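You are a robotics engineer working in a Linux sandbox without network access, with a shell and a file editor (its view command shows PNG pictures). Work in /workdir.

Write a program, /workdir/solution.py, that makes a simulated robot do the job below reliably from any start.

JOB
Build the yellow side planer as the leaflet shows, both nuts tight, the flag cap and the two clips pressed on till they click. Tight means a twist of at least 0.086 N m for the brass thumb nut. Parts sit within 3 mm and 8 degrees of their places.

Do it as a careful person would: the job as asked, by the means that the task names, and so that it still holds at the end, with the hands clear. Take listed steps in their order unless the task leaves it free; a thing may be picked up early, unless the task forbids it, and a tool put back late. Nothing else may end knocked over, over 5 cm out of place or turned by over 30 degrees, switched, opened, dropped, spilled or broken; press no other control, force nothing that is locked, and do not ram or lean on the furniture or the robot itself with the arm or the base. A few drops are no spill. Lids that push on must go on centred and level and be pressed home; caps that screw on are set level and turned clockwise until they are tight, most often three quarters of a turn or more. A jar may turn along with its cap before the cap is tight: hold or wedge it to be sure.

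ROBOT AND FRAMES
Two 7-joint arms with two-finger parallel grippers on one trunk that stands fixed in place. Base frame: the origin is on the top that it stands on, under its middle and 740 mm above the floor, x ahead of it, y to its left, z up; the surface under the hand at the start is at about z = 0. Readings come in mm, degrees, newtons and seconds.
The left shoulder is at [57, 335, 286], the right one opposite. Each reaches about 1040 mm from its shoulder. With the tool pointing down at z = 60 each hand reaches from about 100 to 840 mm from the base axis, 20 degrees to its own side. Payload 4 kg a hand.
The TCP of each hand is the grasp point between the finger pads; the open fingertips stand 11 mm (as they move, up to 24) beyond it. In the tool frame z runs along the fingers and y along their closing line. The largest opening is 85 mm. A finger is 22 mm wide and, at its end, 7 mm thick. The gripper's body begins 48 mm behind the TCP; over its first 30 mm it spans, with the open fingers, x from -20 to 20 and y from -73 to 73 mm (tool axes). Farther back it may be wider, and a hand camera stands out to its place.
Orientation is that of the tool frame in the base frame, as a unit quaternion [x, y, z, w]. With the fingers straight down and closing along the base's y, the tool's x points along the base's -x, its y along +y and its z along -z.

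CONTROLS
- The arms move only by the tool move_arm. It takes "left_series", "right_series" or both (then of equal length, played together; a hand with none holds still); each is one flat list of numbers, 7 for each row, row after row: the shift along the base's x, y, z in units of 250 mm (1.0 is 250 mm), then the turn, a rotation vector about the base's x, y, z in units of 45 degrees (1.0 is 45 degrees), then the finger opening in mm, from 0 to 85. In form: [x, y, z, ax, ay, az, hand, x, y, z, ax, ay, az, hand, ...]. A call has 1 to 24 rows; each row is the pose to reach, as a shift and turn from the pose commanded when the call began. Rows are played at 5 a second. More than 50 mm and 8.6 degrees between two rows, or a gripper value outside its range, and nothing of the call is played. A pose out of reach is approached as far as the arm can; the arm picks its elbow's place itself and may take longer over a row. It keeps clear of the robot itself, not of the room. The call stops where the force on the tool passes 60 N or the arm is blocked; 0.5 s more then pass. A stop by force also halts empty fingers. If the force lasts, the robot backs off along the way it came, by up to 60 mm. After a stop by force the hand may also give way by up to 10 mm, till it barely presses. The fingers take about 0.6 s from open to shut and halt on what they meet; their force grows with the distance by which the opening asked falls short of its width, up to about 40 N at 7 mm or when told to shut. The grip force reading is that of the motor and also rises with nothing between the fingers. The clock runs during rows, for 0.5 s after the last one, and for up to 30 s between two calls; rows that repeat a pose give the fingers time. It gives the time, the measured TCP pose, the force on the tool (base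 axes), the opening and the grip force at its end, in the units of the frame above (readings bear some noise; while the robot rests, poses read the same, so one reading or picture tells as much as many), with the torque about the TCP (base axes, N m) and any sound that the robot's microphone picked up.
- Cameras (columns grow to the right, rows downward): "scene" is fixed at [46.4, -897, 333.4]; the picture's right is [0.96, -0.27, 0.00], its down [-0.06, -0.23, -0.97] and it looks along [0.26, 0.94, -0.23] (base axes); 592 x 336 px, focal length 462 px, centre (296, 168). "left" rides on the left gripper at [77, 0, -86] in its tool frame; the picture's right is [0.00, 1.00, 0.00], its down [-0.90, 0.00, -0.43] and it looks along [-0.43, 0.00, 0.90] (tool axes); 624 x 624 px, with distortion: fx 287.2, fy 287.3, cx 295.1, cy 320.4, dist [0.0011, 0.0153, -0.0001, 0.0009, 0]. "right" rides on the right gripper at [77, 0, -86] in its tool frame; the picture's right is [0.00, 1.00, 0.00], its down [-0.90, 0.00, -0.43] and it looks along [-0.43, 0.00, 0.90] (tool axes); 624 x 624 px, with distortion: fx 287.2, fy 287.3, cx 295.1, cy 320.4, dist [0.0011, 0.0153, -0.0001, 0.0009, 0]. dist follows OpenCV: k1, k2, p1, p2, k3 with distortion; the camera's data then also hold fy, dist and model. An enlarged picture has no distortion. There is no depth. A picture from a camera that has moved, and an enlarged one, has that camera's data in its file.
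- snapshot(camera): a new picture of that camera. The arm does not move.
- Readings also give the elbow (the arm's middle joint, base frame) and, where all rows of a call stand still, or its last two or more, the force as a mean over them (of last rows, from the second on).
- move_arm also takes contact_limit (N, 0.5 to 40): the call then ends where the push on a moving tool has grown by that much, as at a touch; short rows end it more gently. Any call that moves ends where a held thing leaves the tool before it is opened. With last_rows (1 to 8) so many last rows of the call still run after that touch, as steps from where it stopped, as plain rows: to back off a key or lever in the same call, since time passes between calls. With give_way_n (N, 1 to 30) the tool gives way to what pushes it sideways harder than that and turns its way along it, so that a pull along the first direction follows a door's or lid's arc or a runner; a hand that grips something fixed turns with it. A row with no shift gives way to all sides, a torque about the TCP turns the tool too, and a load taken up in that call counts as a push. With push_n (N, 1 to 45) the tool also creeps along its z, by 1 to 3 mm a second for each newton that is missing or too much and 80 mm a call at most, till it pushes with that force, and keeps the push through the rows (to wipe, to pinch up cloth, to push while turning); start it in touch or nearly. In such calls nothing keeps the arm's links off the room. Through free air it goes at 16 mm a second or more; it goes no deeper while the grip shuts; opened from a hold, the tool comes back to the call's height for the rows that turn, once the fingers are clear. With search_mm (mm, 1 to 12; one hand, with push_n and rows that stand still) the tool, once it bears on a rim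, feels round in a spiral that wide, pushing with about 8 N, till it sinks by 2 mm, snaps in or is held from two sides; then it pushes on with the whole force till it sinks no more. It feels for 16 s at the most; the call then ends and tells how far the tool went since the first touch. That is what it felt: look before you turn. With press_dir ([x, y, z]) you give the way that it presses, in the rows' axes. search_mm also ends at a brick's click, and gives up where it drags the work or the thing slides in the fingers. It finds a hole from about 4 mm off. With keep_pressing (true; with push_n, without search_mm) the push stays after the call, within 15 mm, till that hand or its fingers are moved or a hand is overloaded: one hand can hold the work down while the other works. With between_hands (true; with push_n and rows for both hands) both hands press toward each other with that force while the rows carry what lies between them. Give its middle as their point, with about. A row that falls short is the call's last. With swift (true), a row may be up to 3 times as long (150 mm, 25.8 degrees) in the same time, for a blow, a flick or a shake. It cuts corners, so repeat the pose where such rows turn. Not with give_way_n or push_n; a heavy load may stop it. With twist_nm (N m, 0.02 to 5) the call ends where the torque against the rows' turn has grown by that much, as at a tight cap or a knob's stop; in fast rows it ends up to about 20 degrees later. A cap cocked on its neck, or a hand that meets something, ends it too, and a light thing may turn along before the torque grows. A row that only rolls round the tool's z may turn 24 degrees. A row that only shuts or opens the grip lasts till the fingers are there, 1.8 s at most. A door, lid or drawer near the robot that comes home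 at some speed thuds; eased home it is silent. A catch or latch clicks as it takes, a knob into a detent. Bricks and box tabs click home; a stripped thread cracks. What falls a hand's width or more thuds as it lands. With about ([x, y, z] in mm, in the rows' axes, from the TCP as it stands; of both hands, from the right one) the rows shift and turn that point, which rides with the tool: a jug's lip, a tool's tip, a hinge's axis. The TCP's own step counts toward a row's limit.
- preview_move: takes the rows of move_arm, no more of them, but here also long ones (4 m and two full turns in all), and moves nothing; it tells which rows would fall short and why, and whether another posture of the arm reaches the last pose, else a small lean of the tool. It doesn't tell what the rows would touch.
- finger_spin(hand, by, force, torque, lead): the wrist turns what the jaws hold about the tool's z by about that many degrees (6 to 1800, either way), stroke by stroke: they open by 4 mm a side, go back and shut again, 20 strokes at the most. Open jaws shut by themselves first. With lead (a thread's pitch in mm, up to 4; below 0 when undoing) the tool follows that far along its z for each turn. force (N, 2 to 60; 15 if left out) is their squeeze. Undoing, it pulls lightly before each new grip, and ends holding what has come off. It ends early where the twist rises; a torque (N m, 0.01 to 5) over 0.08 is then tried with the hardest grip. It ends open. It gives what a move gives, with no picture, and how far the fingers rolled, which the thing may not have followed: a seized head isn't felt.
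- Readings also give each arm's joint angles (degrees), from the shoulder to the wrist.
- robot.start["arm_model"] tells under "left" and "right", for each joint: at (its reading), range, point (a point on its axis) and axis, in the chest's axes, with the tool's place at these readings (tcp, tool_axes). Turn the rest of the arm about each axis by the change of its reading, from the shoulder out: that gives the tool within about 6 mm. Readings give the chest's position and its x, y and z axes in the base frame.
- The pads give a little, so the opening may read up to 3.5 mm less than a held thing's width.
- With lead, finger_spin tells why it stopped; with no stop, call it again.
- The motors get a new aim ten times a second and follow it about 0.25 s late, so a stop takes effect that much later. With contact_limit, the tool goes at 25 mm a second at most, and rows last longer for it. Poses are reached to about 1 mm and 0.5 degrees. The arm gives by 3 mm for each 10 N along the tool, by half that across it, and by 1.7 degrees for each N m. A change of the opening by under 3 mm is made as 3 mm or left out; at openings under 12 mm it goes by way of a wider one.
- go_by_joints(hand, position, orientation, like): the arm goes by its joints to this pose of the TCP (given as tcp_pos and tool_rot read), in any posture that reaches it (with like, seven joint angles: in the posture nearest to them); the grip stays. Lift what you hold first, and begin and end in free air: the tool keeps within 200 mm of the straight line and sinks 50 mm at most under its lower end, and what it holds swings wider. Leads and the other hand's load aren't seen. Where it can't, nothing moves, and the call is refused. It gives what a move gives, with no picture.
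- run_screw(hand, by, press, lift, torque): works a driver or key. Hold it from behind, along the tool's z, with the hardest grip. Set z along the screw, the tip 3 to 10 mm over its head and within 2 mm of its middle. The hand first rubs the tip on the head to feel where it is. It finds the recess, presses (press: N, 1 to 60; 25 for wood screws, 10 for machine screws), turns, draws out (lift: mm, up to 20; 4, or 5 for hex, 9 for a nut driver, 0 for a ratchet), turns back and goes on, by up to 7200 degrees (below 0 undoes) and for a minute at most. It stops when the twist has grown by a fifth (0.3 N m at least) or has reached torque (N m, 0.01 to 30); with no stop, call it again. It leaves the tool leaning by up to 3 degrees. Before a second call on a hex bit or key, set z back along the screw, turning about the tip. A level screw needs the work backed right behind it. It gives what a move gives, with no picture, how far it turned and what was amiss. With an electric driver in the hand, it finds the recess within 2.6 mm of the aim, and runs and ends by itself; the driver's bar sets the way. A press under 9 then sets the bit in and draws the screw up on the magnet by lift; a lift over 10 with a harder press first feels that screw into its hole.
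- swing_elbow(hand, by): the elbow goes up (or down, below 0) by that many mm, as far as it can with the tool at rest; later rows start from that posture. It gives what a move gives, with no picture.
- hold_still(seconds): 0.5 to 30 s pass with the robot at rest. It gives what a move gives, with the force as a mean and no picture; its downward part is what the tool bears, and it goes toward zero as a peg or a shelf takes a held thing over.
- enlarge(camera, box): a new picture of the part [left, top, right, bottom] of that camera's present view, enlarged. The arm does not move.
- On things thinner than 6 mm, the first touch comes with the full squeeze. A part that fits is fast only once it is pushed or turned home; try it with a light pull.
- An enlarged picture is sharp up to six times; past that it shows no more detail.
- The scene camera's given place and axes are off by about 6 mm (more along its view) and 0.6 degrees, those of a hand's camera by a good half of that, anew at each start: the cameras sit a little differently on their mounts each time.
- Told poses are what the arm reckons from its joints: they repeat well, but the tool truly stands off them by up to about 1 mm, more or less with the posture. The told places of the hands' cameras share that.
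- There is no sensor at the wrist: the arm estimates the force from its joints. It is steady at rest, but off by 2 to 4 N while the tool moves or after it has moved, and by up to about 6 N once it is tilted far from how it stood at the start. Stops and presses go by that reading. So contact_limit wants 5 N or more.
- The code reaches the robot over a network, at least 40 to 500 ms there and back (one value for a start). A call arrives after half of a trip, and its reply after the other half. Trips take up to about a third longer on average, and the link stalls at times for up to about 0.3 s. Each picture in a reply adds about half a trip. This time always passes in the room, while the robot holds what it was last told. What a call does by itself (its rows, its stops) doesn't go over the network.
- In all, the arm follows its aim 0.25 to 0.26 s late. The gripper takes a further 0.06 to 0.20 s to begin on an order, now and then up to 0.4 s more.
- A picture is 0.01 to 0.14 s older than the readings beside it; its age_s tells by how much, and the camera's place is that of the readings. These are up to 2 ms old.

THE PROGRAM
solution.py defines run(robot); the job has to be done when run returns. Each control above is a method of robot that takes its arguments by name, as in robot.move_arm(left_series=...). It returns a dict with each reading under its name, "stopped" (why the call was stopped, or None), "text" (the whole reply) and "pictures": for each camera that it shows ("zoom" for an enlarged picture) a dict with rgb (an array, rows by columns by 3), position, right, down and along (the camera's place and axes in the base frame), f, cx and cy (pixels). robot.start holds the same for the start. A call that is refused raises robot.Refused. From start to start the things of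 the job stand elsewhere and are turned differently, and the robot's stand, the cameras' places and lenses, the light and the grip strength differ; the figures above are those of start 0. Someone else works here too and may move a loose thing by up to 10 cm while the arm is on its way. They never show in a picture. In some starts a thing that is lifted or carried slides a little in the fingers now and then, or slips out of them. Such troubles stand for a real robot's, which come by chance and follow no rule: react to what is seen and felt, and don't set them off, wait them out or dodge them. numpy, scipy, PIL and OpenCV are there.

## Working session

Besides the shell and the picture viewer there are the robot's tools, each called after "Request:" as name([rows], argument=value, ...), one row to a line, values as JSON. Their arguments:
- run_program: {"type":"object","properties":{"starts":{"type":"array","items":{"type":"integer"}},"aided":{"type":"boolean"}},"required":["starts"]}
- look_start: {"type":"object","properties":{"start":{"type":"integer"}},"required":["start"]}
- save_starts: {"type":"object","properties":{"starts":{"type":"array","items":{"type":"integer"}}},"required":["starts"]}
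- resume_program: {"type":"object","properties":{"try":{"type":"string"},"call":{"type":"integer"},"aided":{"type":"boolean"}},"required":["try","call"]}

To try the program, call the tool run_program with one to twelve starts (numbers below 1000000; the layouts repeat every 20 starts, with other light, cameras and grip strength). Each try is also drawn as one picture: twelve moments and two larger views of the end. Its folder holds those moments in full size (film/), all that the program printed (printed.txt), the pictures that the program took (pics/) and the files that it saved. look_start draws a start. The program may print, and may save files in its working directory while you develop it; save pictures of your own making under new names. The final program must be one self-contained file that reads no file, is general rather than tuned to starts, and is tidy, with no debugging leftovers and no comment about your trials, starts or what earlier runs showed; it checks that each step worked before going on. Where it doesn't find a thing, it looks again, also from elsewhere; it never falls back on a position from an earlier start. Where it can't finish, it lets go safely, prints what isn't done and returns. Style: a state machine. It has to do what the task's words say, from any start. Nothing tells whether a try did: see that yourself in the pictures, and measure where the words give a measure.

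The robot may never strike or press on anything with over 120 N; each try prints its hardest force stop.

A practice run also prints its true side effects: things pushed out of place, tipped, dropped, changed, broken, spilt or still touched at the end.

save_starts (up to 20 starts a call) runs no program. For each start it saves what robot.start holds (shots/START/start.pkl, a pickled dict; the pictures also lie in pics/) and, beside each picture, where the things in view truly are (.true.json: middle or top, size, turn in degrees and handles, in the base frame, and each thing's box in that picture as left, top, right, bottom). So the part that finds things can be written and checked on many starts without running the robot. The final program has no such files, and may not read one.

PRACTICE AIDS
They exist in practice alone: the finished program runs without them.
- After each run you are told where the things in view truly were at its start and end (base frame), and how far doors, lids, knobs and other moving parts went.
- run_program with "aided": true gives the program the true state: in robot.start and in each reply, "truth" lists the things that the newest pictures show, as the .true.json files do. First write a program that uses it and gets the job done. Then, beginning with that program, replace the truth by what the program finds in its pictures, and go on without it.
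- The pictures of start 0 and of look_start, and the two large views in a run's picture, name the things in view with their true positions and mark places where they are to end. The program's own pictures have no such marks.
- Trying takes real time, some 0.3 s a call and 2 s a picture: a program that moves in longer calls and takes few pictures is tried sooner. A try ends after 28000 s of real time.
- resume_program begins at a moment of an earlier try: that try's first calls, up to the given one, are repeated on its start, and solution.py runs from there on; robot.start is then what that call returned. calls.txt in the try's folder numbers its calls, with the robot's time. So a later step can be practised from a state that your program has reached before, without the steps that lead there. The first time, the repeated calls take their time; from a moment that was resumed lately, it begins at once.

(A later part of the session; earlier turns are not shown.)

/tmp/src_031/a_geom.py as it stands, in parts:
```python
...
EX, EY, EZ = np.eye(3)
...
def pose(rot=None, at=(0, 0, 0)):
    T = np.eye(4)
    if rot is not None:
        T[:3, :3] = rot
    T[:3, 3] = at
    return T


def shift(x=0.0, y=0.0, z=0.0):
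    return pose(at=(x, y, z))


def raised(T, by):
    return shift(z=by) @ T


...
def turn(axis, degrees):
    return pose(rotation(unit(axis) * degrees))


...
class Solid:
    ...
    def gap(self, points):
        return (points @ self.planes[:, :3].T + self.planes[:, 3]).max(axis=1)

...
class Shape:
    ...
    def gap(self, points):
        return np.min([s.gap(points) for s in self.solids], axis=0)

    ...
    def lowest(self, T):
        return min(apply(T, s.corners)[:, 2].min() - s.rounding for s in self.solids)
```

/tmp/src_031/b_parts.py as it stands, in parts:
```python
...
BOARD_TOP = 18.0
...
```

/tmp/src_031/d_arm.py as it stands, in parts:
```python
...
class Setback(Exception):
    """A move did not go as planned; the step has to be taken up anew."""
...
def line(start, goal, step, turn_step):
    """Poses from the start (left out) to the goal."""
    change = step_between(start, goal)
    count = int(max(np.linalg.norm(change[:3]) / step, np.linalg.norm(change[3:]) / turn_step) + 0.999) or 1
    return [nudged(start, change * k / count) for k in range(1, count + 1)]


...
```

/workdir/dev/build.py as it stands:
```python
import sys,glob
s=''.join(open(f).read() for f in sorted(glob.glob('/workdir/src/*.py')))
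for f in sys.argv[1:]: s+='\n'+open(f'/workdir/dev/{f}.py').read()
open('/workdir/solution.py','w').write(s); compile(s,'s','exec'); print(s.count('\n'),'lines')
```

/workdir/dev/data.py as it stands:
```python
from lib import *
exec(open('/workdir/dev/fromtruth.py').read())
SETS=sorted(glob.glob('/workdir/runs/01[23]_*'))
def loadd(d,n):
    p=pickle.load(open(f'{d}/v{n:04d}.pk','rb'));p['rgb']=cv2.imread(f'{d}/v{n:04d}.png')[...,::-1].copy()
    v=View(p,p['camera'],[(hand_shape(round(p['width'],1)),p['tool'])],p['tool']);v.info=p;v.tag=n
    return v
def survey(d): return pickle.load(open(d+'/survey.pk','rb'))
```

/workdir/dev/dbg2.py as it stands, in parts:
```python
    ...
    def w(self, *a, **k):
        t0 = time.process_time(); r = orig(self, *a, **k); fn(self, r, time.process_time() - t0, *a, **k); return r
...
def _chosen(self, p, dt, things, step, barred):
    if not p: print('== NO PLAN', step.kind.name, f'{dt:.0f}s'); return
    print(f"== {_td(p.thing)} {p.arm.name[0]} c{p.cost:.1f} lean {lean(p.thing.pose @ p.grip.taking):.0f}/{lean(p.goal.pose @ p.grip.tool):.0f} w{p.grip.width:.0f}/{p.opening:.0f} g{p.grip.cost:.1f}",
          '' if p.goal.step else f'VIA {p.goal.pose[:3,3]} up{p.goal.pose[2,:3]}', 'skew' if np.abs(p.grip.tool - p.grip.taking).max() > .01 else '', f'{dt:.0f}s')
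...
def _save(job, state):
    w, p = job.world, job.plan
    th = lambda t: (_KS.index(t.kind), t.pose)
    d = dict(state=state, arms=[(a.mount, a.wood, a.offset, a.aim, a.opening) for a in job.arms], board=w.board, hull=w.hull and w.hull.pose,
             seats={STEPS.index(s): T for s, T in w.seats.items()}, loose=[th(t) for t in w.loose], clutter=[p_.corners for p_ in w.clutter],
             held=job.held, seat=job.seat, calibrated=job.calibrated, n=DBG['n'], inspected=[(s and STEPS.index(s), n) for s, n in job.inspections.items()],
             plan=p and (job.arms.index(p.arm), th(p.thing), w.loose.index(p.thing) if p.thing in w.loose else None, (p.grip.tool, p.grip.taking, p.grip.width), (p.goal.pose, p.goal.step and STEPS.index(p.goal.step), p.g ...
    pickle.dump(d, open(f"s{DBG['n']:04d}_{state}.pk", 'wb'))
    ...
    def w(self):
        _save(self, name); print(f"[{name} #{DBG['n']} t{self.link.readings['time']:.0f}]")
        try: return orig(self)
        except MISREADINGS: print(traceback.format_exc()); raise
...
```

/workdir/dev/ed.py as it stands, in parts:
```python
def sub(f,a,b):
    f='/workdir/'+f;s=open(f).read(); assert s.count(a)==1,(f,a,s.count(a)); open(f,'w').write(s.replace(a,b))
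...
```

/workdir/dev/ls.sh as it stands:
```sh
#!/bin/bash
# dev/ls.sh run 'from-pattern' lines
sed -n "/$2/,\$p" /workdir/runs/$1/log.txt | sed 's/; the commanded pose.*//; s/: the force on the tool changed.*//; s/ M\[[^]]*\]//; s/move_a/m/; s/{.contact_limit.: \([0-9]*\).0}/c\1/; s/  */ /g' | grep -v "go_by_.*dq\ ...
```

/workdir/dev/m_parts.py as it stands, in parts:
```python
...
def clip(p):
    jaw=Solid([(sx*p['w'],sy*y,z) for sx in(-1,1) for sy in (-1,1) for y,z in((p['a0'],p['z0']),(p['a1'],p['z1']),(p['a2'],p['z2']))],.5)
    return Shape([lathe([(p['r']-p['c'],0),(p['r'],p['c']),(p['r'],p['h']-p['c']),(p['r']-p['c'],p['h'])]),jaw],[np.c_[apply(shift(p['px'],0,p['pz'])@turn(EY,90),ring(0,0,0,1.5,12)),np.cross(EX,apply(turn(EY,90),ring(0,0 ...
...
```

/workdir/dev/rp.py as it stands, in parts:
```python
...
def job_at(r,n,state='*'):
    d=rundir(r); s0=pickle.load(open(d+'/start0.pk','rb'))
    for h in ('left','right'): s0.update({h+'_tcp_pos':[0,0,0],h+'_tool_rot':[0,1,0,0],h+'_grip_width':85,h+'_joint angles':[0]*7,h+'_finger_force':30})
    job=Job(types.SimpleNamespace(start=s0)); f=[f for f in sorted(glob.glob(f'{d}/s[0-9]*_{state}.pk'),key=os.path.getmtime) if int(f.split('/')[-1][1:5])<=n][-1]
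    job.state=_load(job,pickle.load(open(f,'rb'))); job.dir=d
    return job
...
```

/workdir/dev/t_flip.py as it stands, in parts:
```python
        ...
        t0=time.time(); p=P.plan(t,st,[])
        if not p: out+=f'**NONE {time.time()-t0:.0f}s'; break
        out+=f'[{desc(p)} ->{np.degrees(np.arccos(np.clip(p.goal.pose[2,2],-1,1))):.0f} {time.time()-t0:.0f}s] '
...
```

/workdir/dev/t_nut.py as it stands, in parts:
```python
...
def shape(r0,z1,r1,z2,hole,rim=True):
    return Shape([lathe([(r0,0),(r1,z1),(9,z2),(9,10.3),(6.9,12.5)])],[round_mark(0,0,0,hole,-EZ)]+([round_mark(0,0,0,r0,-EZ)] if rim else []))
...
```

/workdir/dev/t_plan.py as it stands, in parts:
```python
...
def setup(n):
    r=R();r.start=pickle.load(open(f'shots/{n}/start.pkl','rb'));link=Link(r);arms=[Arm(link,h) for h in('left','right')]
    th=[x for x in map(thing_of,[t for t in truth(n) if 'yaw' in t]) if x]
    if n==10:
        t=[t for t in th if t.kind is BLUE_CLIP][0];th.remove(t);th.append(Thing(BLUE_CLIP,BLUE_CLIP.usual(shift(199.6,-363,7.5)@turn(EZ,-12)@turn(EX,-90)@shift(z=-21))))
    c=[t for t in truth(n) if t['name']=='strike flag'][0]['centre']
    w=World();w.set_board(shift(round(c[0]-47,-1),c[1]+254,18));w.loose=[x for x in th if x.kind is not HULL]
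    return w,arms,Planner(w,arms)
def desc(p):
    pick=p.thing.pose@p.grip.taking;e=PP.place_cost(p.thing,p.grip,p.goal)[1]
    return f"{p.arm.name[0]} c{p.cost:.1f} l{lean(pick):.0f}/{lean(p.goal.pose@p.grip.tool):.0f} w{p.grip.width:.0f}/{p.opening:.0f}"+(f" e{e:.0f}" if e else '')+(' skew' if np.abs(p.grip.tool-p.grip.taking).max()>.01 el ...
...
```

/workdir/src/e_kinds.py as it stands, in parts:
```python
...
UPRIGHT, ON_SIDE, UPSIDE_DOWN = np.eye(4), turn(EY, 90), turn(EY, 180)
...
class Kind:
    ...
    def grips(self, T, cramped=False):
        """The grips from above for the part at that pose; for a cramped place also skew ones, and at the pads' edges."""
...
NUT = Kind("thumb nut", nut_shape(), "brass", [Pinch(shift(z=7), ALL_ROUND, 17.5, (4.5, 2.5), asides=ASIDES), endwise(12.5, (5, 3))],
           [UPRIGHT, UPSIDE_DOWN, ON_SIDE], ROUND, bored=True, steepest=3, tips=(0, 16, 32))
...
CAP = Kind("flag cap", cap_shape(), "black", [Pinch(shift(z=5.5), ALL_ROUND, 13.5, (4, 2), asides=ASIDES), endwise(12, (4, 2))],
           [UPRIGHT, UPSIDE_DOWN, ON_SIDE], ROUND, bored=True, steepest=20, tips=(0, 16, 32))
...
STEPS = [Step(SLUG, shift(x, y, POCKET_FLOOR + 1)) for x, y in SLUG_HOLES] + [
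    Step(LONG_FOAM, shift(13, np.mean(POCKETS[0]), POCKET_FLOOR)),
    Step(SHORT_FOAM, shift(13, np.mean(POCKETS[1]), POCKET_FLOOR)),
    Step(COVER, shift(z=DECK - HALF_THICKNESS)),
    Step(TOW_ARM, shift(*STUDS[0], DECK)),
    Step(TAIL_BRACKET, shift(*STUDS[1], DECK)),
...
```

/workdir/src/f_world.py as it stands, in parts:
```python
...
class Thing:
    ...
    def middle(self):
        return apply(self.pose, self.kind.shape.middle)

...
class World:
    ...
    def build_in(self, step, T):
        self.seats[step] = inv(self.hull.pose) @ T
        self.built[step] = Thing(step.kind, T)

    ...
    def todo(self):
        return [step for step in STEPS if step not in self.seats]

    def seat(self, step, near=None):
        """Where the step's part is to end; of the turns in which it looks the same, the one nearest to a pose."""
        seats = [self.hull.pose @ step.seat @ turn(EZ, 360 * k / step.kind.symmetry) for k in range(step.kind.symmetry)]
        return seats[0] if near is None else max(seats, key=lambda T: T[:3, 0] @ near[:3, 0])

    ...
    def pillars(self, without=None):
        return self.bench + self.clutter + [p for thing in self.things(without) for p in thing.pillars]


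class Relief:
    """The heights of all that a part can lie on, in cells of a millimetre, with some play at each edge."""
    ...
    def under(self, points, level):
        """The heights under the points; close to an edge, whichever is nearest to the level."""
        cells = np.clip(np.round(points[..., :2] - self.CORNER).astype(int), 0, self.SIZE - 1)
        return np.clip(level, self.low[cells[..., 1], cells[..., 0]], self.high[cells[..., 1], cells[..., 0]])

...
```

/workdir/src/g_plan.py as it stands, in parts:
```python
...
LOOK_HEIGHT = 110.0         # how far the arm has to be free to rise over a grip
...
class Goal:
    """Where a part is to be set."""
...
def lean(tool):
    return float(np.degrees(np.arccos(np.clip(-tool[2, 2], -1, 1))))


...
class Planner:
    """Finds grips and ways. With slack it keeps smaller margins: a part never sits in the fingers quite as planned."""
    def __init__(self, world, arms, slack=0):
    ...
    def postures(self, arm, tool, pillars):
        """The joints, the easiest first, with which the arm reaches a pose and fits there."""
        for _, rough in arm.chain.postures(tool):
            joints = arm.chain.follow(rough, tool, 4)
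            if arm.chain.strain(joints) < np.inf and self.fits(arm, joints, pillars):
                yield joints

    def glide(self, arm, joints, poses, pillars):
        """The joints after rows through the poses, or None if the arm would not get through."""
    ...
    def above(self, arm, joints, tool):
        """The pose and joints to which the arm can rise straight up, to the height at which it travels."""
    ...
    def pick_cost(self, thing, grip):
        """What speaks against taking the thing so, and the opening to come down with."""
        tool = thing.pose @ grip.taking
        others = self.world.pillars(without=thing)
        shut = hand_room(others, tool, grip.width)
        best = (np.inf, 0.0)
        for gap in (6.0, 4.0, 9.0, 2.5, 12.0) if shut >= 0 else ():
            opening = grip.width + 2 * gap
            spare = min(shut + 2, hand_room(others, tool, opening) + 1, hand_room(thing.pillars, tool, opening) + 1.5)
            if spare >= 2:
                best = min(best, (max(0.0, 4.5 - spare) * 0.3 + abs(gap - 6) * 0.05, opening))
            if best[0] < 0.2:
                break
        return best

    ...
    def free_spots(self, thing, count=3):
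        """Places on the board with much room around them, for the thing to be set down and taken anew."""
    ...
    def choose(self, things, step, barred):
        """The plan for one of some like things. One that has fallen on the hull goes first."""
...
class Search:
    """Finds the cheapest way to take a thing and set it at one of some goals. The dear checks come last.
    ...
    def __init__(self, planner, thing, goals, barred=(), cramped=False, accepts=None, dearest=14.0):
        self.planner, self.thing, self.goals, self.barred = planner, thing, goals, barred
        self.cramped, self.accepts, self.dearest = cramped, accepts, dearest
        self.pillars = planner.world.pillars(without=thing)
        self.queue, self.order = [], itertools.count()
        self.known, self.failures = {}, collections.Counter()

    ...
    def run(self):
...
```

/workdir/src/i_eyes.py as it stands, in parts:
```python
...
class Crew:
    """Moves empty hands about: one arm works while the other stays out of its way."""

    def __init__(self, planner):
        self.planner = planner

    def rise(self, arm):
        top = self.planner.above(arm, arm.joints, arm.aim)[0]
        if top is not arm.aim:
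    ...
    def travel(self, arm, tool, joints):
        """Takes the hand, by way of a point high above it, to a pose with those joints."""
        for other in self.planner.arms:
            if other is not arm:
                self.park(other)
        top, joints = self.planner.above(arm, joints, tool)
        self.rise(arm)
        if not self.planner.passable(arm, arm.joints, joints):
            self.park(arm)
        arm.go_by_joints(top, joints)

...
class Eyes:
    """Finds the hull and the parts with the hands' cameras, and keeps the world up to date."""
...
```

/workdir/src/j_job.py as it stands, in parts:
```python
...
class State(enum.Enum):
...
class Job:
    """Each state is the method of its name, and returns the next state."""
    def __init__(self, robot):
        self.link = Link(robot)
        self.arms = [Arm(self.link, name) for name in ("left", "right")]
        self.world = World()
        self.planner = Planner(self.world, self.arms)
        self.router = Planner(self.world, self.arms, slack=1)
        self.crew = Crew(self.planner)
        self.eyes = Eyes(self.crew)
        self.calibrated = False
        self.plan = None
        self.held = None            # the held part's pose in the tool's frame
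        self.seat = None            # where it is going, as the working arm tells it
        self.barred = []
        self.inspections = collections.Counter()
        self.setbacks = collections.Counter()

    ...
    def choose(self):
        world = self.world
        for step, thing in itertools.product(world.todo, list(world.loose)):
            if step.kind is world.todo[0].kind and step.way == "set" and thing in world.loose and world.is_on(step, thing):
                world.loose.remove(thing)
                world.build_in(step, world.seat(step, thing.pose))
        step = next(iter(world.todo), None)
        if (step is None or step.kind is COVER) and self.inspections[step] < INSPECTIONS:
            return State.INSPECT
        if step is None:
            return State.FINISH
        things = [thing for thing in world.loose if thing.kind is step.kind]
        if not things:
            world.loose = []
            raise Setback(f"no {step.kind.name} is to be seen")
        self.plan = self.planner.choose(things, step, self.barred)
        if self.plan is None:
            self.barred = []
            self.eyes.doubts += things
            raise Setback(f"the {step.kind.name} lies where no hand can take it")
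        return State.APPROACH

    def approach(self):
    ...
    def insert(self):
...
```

View /workdir/v/m.jpg

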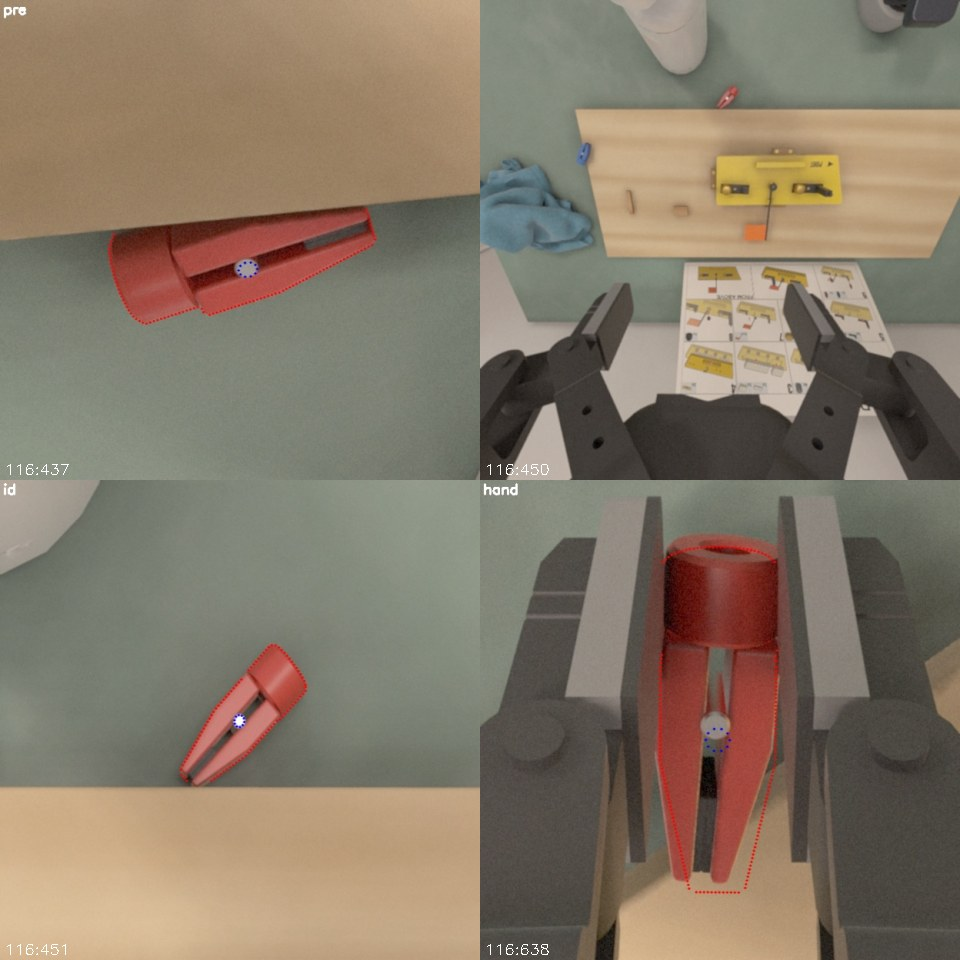

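```bash
cd /workdir; cat dev/t_why.py | head -30; ls runs/031_start116/s0*CHOOSE* | tail -14 | sed 's/.*\///' | tr '\n' ' '; cat > dev/t_why2.py <<'E'
from rp import *
job=job_at(sys.argv[1],int(sys.argv[2]),'CHOOSE'); w=job.world; st=w.todo[0]; t=next(t for t in w.loose if t.kind is st.kind)
for P in (job.planner,job.router):
    C=collections.Counter(); pillars=w.pillars(without=t); good=[]
    for g in t.kind.grips(t.pose,True):
        pick=t.pose@g.taking; c,o=P.pick_cost(t,g)
        if c==np.inf: C['hand']+=1; continue
        for arm in job.arms:
            if not arm.chain.postures(pick): C['reach',arm.name]+=1; continue
            js=list(P.postures(arm,pick,pillars))
            if not js: C['fits',arm.name]+=1; continue
            if not any(P.glide(arm,j,line(pick,raised(pick,LOOK_HEIGHT),25,5),pillars) is not None for j in js): C['rise',arm.name]+=1; continue
            C['ok',arm.name]+=1; good.append((round(g.cost+c+(lean(pick)/35)**2,1),arm.name[0],round(lean(pick)),g.width,round(g.cost,1)))
    print(t.middle,dict(C),sorted(good)[:12])
E
python3 dev/t_why2.py 031_start116 482
```

```text
from t_plan import *
def why(n,name,at=None,stop=True):
    w,arms,P=setup(n)
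    for st in STEPS:
        c=[t for t in w.loose if t.kind is st.kind]
        if st.kind.name==name: break
        if c: w.loose.remove(c[0])
        w.build_in(st,w.seat(st))
    t=min(c,key=lambda t:np.linalg.norm(t.middle[:2]-at)) if at else c[0]
    w.loose=[x for x in w.loose if x is t or x.kind is not t.kind]
    print('==',n,name,t.middle,'axis',t.pose[:3,2])
    log=collections.defaultdict(list);pillars=w.pillars(without=t)
    for g in t.kind.grips:
        pick=t.pose@g.tool
        if not(lean(pick) < 55 and abs(pick[2, 1]) < 0.45 and pick[2, 0] > -0.45): continue
        c=P.pick_cost(t,g)[0];tag=(round(lean(pick)),round(np.degrees(np.arctan2(pick[1,2],pick[0,2]))))
        if c==np.inf: log['room'].append(tag);continue
        for arm in arms:
            ps=arm.chain.postures(pick)
            if not ps: log[arm.name,'reach'].append(tag);continue
            res=[]
            for _,rough in ps[:3]:
                q=arm.chain.follow(rough,pick,4)
                if not P.fits(arm,q,pillars):
                    bones,balls=arm.chain.bones(q),P.balls[arm];hand=apply(arm.chain.forward(q)[0],hand_probes(40)[0][::12])
                    a=cdist(bones[3:],balls[:,:3])-balls[:,3];B=np.r_[balls,np.c_[bones[:5],np.full(5,BONE)]];b=cdist(hand,B[:,:3])-B[:,3]
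                    res.append((('bone',int(a.min(1).argmin()+3),tuple(balls[a.min(0).argmin(),:3].round(-1).astype(int).tolist()),int(a.min()-BONE)//10*10) if a.min()<BONE+15 else ('hand',tuple(B[b.min(0).argmin(),:2].round(-1).astype(int).tolist()),int(b.min())//10*10) if b.min()<10 else 'wall/pillar'))
                elif P.glide(arm,q,line(pick,raised(pick,LOOK_HEIGHT),25,5),pillars) is None: res.append('up')
                else: res=['OK'];break
            log[arm.name,res[0]].append(tag)
s0387_CHOOSE.pk s0407_CHOOSE.pk s0432_CHOOSE.pk s0478_CHOOSE.pk s0513_CHOOSE.pk s0520_CHOOSE.pk s0556_CHOOSE.pk s0591_CHOOSE.pk s0626_CHOOSE.pk s0647_CHOOSE.pk s0673_CHOOSE.pk s0690_CHOOSE.pk s0718_CHOOSE.pk s0725_CHOOSE.pk [ 143.48 -247.98    7.56] {'hand': 3777, ('fits', 'left'): 230, ('reach', 'right'): 239, ('reach', 'left'): 12, ('rise', 'left'): 11, ('fits', 'right'): 14} []
[ 143.48 -247.98    7.56] {'hand': 3777, ('fits', 'left'): 212, ('reach', 'right'): 239, ('rise', 'left'): 23, ('reach', 'left'): 12, ('ok', 'left'): 6, ('fits', 'right'): 11, ('ok', 'right'): 3} [(3.3, 'l', 35, 16, 1.8), (4.6, 'l', 43, 16, 2.5), (4.6, 'r', 43, 16, 2.5), (4.7, 'l', 43, 16, 2.8), (4.7, 'r', 43, 16, 2.8), (5.0, 'l', 21, 16, 3.8), (5.0, 'l', 28, 16, 3.8), (5.9, 'l', 43, 16, 3.8), (5.9, 'r', 43, 16, 3.8)]
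```

```bash
cd /workdir; cat > /tmp/e4.py <<'E'
import sys; sys.path.insert(0,'dev')
from ed import *
sub('src/j_job.py','''        self.planner = Planner(self.world, self.arms)
        self.router = Planner(self.world, self.arms, slack=1)
        self.crew = Crew(self.planner)
''','''        self.planners = [Planner(self.world, self.arms, slack) for slack in (0, 1, 1.7)]
        self.planner, self.router = self.planners[:2]       # one plans a pick, and a slacker one what follows it
        self.crew = Crew(self.planner, self.planners[-1])
''')
sub('src/j_job.py','''        self.plan = self.planner.choose(things, step, self.barred)
        if self.plan is None:
            self.barred = []
            self.eyes.doubts += things
            raise Setback(f"the {step.kind.name} lies where no hand can take it")
        return State.APPROACH
''','''        for planner, router in zip(self.planners, self.planners[1:]):
            plan = planner.choose(things, step, self.barred)
            if plan:
                self.plan, self.planner, self.router = plan, planner, router
                return State.APPROACH
        self.barred = []
        self.eyes.doubts += things
        raise Setback(f"the {step.kind.name} lies where no hand can take it")
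''')
sub('src/i_eyes.py','''    def __init__(self, planner):
        self.planner = planner

    def rise(self, arm):
        top = self.planner.above(''','''    def __init__(self, planner, riser):
        self.planner = planner
        self.riser = riser          # a slack planner: the way straight up is the safest that there is

    def rise(self, arm):
        top = self.riser.above(''')
sub('src/i_eyes.py','''        top, joints = self.planner.above(arm, joints, tool)
''','''        top, joints = self.riser.above(arm, joints, tool)
''')
sub('src/g_plan.py','''            if spare >= 2:
''','''            if spare >= 2 - self.slack:
''')
E
python3 /tmp/e4.py; grep -n "self.plan\b" src/j_job.py | head -40 | cut -c1-120 | head -5; grep -h "someone\|moved" runs/031_start105/*.txt | head -3; cat > dev/t_moved.py <<'E'
# plan chains for parts that someone has moved by up to 10 cm
from t_plan import *
import t_plan
rng=np.random.default_rng(int(sys.argv[1]))
for trial in range(int(sys.argv[2])):
    n=int(rng.integers(20)); w,arms,P=setup(n); t_plan.PP=P; P1=Planner(w,arms,1)
    st=STEPS[int(rng.integers(len(STEPS)))]; kind=st.kind
    for s in STEPS[:STEPS.index(st)]:
        [w.loose.remove(t) for t in [t for t in w.loose if t.kind is s.kind][:1]]; w.build_in(s,w.seat(s))
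    c=[t for t in w.loose if t.kind is kind]
    if not c: continue
    t=c[int(rng.integers(len(c)))]; w.loose.remove(t); rel=Relief(w); trunk=Eyes(Crew(P,P)).trunk
    for k in range(300):
        a=rng.uniform(0,7); m=Thing(kind,shift(*np.r_[np.cos(a),np.sin(a)]*rng.uniform(50,100))@shift(*t.middle)@turn(EZ,rng.uniform(-30,30))@shift(*-t.middle)@t.pose)
        h=rel.under(m.skin,0.); h2=rel.under(m.skin,100.)
        if h2.max()<19 and h.min()==h2.max() and trunk.gap(m.skin).min()>5 and min(p.gap(m.skin).min() for p in w.pillars()[1:])>3: break
    else: continue
    t=Thing(kind,raised(m.pose,h.min()-kind.shape.lowest(m.pose))); w.loose.append(t); out=f'{n} {kind.name} {t.middle.round()} '; show=False
    for hop in range(5):
        t0=time.time(); p=P.plan(t,st,[])
        if not p: p=P1.plan(t,st,[]); out+='SLACK '; show=True
        if not p: out+=f'**NONE {time.time()-t0:.0f}s'; break
        out+=f'[{desc(p)} {time.time()-t0:.0f}s] '; show|=hop>1 or p.cost>7
        if p.goal.step: break
        w.loose.remove(t); t=Thing(kind,p.goal.landing); w.loose.append(t)
    print(out if show else '.',flush=True)
E
(timeout 560 python3 dev/t_moved.py 1 300 > /tmp/f1.txt 2>&1 &  timeout 560 python3 dev/t_moved.py 2 300 > /tmp/f2.txt 2>&1; wait); cat /tmp/f1.txt /tmp/f2.txt | grep -v '^\.$'; cat /tmp/f1.txt /tmp/f2.txt | wc -l
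```

```text
49:        self.plan = None
105:                self.plan, self.planner, self.router = plan, planner, router
112:        plan, world = self.plan, self.world
132:        plan, world = self.plan, self.world
156:        arm, width = self.plan.arm, self.plan.grip.width
1 long foam float [150. 322.   9.] [l c7.7 l41/37 w49/61 skew g2.0 18s] [l c1.1 l0/0 w49/61 e4 g0.0 1s] 
15 long foam float [122. 244.  18.] [r c7.0 l10/20 w49/61 e5 g2.5 1s] 
552
```

```bash
cd /workdir; dev/ls.sh 031_start101 '== long foam' 75 190
```

```text
== long foam [170.4 276.2 9.1] up[ 0. -0. 1.] r c5.8 lean 37/37 w49/54 g0.0 1s
[APPROACH #108 t230]
 confirm#113 long foam [168. 274.6 8.5] up[ 0. -0. 1.] s0.99 f0.78 v1.00 w2.18 d[-2.4 -1.6 -0.6 -0. -0. 0.4]
[GRASP #113 t247]
 #115 t252 m9 r c10 p[165.1 264.4 29.8] F[-0.9 1.9 -0.8] w57.2 g0.1 
 feel#115 free d[ 0.5 0.2 0.3 0. -0.1 0.2] F[-0.9 1.9 -0.8]
[CARRY #117 t255]
 inhand#118 d[ 1.6 0.1 4.1 -0.1 -0.1 0.1] s0.99 n180 w40.0 0.7s
[INSERT #121 t270]
 base#122 d[ 1.4 1.1 -0.3 0. -0. 0.6] s0.99/0.99 n120
 inhand#123 d[ 0.2 -0. -0.4 -0.1 -0.1 0. ] s0.97 n186 w40.0 0.1s
 #125 t274 m4 r c8 p[344.1 -12.5 56.8] F[1. 0.2 5.2] w40.0 g3.7 
 feel#125 free d[ 0.3 -0.4 2. 0. -0.2 -0.3] F[1. 0.2 5.2]
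 inhand#126 d[-0.3 -0. -1.3 0.2 -3.5 -0.2] s0.99 n183 w40.0 0.7s
 lower#126 MISS h7.4 e2
 base#128 d[-0.3 0.3 0.3 -0. -0. 0. ] s0.99/0.99 n108
 inhand#129 d[-0. 0.1 0.6 0.2 -0.6 -0. ] s0.95 n179 w40.0 0.1s
 #131 t280 m4 r c8 p[343.2 -10.5 56.1] F[-0.6 0.6 4.5] w39.6 g3.1 
 feel#131 free d[-0.6 -0.1 1.1 0.1 0.2 0. ] F[-0.6 0.6 4.5]
 inhand#132 d[-0.5 0. -1.7 -0.6 -4.2 0.4] s0.99 n173 w39.6 0.7s
 lower#132 MISS h8.3 e3
 base#134 d[ 0.6 0.1 -0.2 0. -0. 0.2] s0.99/0.99 n119
 inhand#135 d[-0.1 -0. 0.1 -0.2 0.1 -0. ] s0.99 n174 w40.0 0.1s
 #137 t287 m4 r c8 p[344.7 -8.3 55.8] F[-0.9 0. 6. ] w39.6 g3.2 
 feel#137 free d[ 0.6 0.2 2.1 0.2 -0.2 -0. ] F[-0.9 0. 6. ]
 inhand#138 d[-0.2 0. -2.3 -0. -4. -0.1] s0.99 n165 w39.6 0.6s
 lower#138 MISS h10.6 e4
 base#140 d[ 0.1 0.1 -0. 0. -0. 0. ] s0.99/0.99 n86
 inhand#141 d[-0.1 0.1 0.9 0. -0.6 -0.1] s0.95 n165 w40.0 0.1s
 #143 t293 m3 r c8 p[344.6 -9.8 55. ] F[-0.4 -0.2 5.3] w39.6 g2.8 
 feel#143 free d[0.2 0.1 1.2 0. 0. 0.1] F[-0.4 -0.2 5.3]
 inhand#144 d[ 0.3 -0.1 -0.1 0. 2. -0. ] s0.99 n168 w39.6 0.1s
 lower#144 MISS h8.4 e6
 base#146 d[-0.3 0.1 0. 0. -0. 0. ] s0.99/0.99 n81
 inhand#147 d[-0.3 0. 1. 0. 0.1 -0. ] s0.96 n168 w40.0 0.1s
 #149 t299 m3 r c8 p[342.7 -8.9 55.3] F[-1.3 0.2 5.6] w40.0 g4.1 
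 feel#149 free d[-0.1 -0. 1.3 -0.3 0.2 0. ] F[-1.3 0.2 5.6]
 inhand#150 d[-0.5 -0. -0.2 -0.1 -2.4 0.1] s0.99 n166 w40.0 0.1s
 lower#150 MISS h7.3 e5
 base#152 d[-0.1 -0.2 -0.1 0. -0. 0. ] s0.99/0.99 n115
 inhand#153 d[ 0.1 -0. -0.2 -0. -0.1 -0. ] s0.98 n170 w40.0 0.1s
 #155 t305 m3 r c8 p[345. -8.7 54.8] F[ 0.6 -1.1 5.7] w39.6 g3.0 
 feel#155 free d[ 0. -0.2 1.6 -0.2 -0.3 -0.1] F[ 0.6 -1.1 5.7]
 inhand#156 d[ 0.3 0. -1. 0. -0. 0. ] s0.95 n166 w39.6 0.1s
 lower#156 MISS h7.5 e5
 base#158 d[ 0.2 0.3 -0.1 0. -0. 0. ] s0.99/0.99 n81
 inhand#159 d[-0.1 0. 0.4 -0.1 -0. -0. ] s0.98 n166 w40.0 0.1s
 #161 t310 m3 r c8 p[343.9 -5.7 54.9] F[ 0.7 -0.4 4.5] w40.0 g4.1 
 feel#161 free d[-0.1 0.4 1.2 -0. -0. -0.1] F[ 0.7 -0.4 4.5]
 inhand#162 d[ 0. -0. -0. 0.3 -3. -0.2] s0.80 n162 w40.0 0.1s
 lower#162 MISS h9.1 e6
 base#164 d[-0.1 0.1 -0.3 0. -0. -0. ] s0.99/0.99 n96
 inhand#165 d[-1.1 -0.1 1.5 0.2 -0.6 0.1] s0.99 n162 w40.0 0.7s
 #167 t317 m3 r c8 p[343.6 -8.4 54.6] F[-1.4 1.2 2.8] w40.0 g3.4 
 feel#167 free d[-0.3 0.3 1.5 0.2 -0. -0.3] F[-1.4 1.2 2.8]
 inhand#168 d[ 0.4 0. -0. 0.1 1.6 -0. ] s0.99 n166 w40.0 0.1s
 lower#168 ok h7.1 e5
[RELEASE #168 t317]
 seat#171 long foam d[ 0.2 -0.3 0.4 0.1 0. -0. ] s1.00/1.00 n235
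[CHOOSE #171 t320]
== short foam[338.7 349.7 27.1] up[ 0. -0. 1.] l c0.7 lean 0/0 w49/61 g0.4 1s
[APPROACH #171 t320]
 confirm#176 short foam[335.2 349.5 26.8] up[0. 0. 1.] s0.96 f0.95 v1.00 w2.34 d[-3.5 -0.2 -0.3 -0.1 0.3 -0.2]
[GRASP #176 t338]
 #178 t342 m9 l c10 p[333.7 360.1 51.7] F[ 0.8 -1.1 1.3] w61.6 g0.1 
 feel#178 free d[ 0.1 0.1 0.5 -0.1 -0.2 -0.1] F[ 0.8 -1.1 1.3]
[CARRY #180 t345]
 inhand#181 d[-0.7 0.3 0.3 0.3 -0.1 0.2] s0.86 n257 w40.0 0.1s
[INSERT #182 t350]
 base#183 d[-1.1 -1.4 0.2 0.1 0. -0.5] s0.98/0.98 n155
 inhand#184 d[-0.2 -0.2 0.3 -0.3 0.4 0.1] s0.83 n257 w40.0 0.1s
 #186 t355 m5 l c8 p[342. 86.6 56.2] F[-0.4 -0.1 4.2] w40.3 g3.5 
 feel#186 free d[ 0.1 -0.5 0.5 -0.2 0. 0.2] F[-0.4 -0.1 4.2]
 inhand#187 d[-0. 0.1 -0.2 0.3 -1.7 -0.1] s0.89 n174 w40.3 0.1s
 lower#187 ok h0.7 e0
```

```bash
cd /workdir; cat > dev/exp15.py <<'E'


# flips a cap and a nut about
SCRIPT = [(CAP, 'up'), (CAP, 78), (CAP, 'up'), (CAP, 78), (CAP, 168), (CAP, 'up'), (NUT, 78), (NUT, 'up'), (NUT, 78), (NUT, 168), (NUT, 'up')]
PATIENCE = 60
_last = {}
def _choose(self):
    w = self.world
    _save(self, 'CHOOSE')
    while SCRIPT:
        kind, what = SCRIPT[0]
        things = [t for t in w.loose if t.kind is kind]
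        if not things:
            w.loose = []; raise Setback('none')
        t = min(things, key=lambda t: np.linalg.norm(t.middle - _last.get(kind, (400, 100, 0)))); _last[kind] = t.middle
        step = next(s for s in STEPS if s.kind is kind)
        tilt = np.degrees(np.arccos(np.clip(t.pose[2, 2], -1, 1)))
        if what == 'up':
            if tilt < 20: SCRIPT.pop(0); continue
            p = self.planner.plan(t, step, self.barred)
        else:
            if abs(tilt - what) < 30: SCRIPT.pop(0); continue
            rest = ON_SIDE if what < 100 else UPSIDE_DOWN
            goals = []
            for spot in self.planner.free_spots(t):
                for yaw in range(0, 360, 30):
                    Ts = [shift(*spot) @ turn(EZ, yaw) @ R @ shift(*-kind.shape.middle) for R in (turn(EY, what), rest)]
                    Ts = [raised(T, BOARD_TOP - kind.shape.lowest(T)) for T in Ts]
                    goals.append(Goal(Ts[0], landing=Ts[1]))
            p = Search(self.planner, t, goals, self.barred).run()
        _chosen(self.planner, p, 0, [t], step, [])
        print('SCRIPT:', kind.name, what, f'tilt {tilt:.0f}', t.middle, p and f'goal {np.degrees(np.arccos(p.goal.pose[2,2])):.0f}')
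        if not p: SCRIPT.pop(0); continue
        self.plan = p; self.barred = []
        _last[kind] = p.goal.landing[:3, 3]
        return State.APPROACH
    return State.FINISH
Job.choose = _choose
E
python3 dev/build.py debug dbg2 exp15; python3 -c "import solution"
```

```text
2656 lines
```

Request:
run_program(starts=[115])

```text
start 115: the program ran to its end; ended at 678 s after 263 calls; force stops 0; side effects: none; picture: runs/032_start115/film.png
truly, at the start (base frame, mm): ballast slug middle [176.0, 277.0, 7.0], turned 89.0 degrees; ballast slug middle [389.0, 199.0, 27.0], turned 11.0 degrees; ballast slug middle [182.0, 345.0, 9.0], turned 175.0 degrees; ballast slug middle [336.0, 189.0, 27.0], turned -43.0 degrees; short foam float middle [269.0, 341.0, 27.0], turned 178.0 degrees; long foam float middle [164.0, 202.0, 19.0], turned -180.0 degrees; planer cover middle [455.0, 255.0, 33.0], turned -90.0 degrees; tow arm middle [414.0, -148.0, 48.0], turned 166.0 degrees; tail bracket middle [493.0, -359.0, 34.0], turned -13.0 degrees; strike flag middle [377.0, -244.0, 31.0], turned -180.0 degrees; red release clip middle [316.0, -238.0, 25.0], turned -62.0 degrees; blue release clip middle [269.0, -303.0, 25.0], turned 23.0 degrees; brass thumb nut middle [491.0, -87.0, 25.0], turned -112.0 degrees; brass thumb nut middle [259.0, -17.0, 25.0], turned -84.0 degrees; flag cap middle [177.0, -78.0, 7.0], turned -85.0 degrees; planer leaflet middle [629.0, 43.0, 133.0], turned -90.0 degrees
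truly, at the end (base frame, mm): ballast slug middle [176.0, 277.0, 7.0], turned 89.0 degrees; ballast slug middle [389.0, 199.0, 27.0], turned 11.0 degrees; ballast slug middle [182.0, 345.0, 9.0], turned 175.0 degrees; ballast slug middle [336.0, 189.0, 27.0], turned -43.0 degrees; short foam float middle [269.0, 341.0, 27.0], turned 178.0 degrees; long foam float middle [164.0, 202.0, 19.0], turned -180.0 degrees; planer cover middle [455.0, 255.0, 33.0], turned -90.0 degrees; tow arm middle [414.0, -148.0, 48.0], turned 166.0 degrees; tail bracket middle [493.0, -359.0, 34.0], turned -13.0 degrees; strike flag middle [377.0, -243.0, 31.0], turned -180.0 degrees; red release clip middle [316.0, -238.0, 25.0], turned -62.0 degrees; blue release clip middle [269.0, -303.0, 25.0], turned 23.0 degrees; brass thumb nut middle [491.0, -87.0, 25.0], turned -112.0 degrees; brass thumb nut middle [467.0, -279.0, 25.0], turned 31.0 degrees; flag cap middle [453.0, -191.0, 24.0], turned 154.0 degrees
SCRIPT: flag cap up tilt 91 [178.2 -78.6   6.7] goal 32
SCRIPT: flag cap 78 tilt 0 [ 465.  -275.1   24. ] goal 78
SCRIPT: flag cap up tilt 90 [450.2  54.9  25.1] goal 32
SCRIPT: flag cap up tilt 113 [452.   52.4  24. ] goal 32
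SCRIPT: flag cap 78 tilt 0 [ 465.  -275.1   24. ] goal 78
APPROACH: the flag cap is not where it was seen
== NO PLAN flag cap 0s
SCRIPT: flag cap 78 tilt 0 [ 452.9 -191.6   24. ] None
== NO PLAN flag cap 0s
SCRIPT: flag cap 168 tilt 0 [ 452.9 -191.6   24. ] None
SCRIPT: thumb nut 78 tilt 0 [258.6 -17.7  24.3] goal 78
SCRIPT: thumb nut up tilt 90 [ 465.  -275.1   27. ] goal 32
GRASP: the right arm was stopped: stopped in row 3 (right hand): the held thing left the tool; the commanded pose is now the measured one
SCRIPT: thumb nut up tilt 91 [ 461.6 -273.2   26.9] goal 32
GRASP: the right arm was stopped: stopped in row 4 (right hand): the held thing left the tool; the commanded pose is now the measured one
SCRIPT: thumb nut up tilt 91 [ 458.1 -270.8   26.9] goal 32
SCRIPT: thumb nut 78 tilt 0 [ 465.  -275.1   24.2] goal 78
SCRIPT: thumb nut 168 tilt 90 [ 465.  -275.1   27. ] goal 168
SCRIPT: thumb nut up tilt 180 [ 465.  -275.1   24.2] goal 106
SCRIPT: thumb nut up tilt 90 [ 465.  -275.1   27. ] goal 32
Not done: slug, slug, slug, slug, long foam float, short foam float, cover, tow arm, tail bracket, thumb nut, thumb nut, flag, flag cap, red clip, blue clip
calls 263 pics 92 real 1116s cpu 101s
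```

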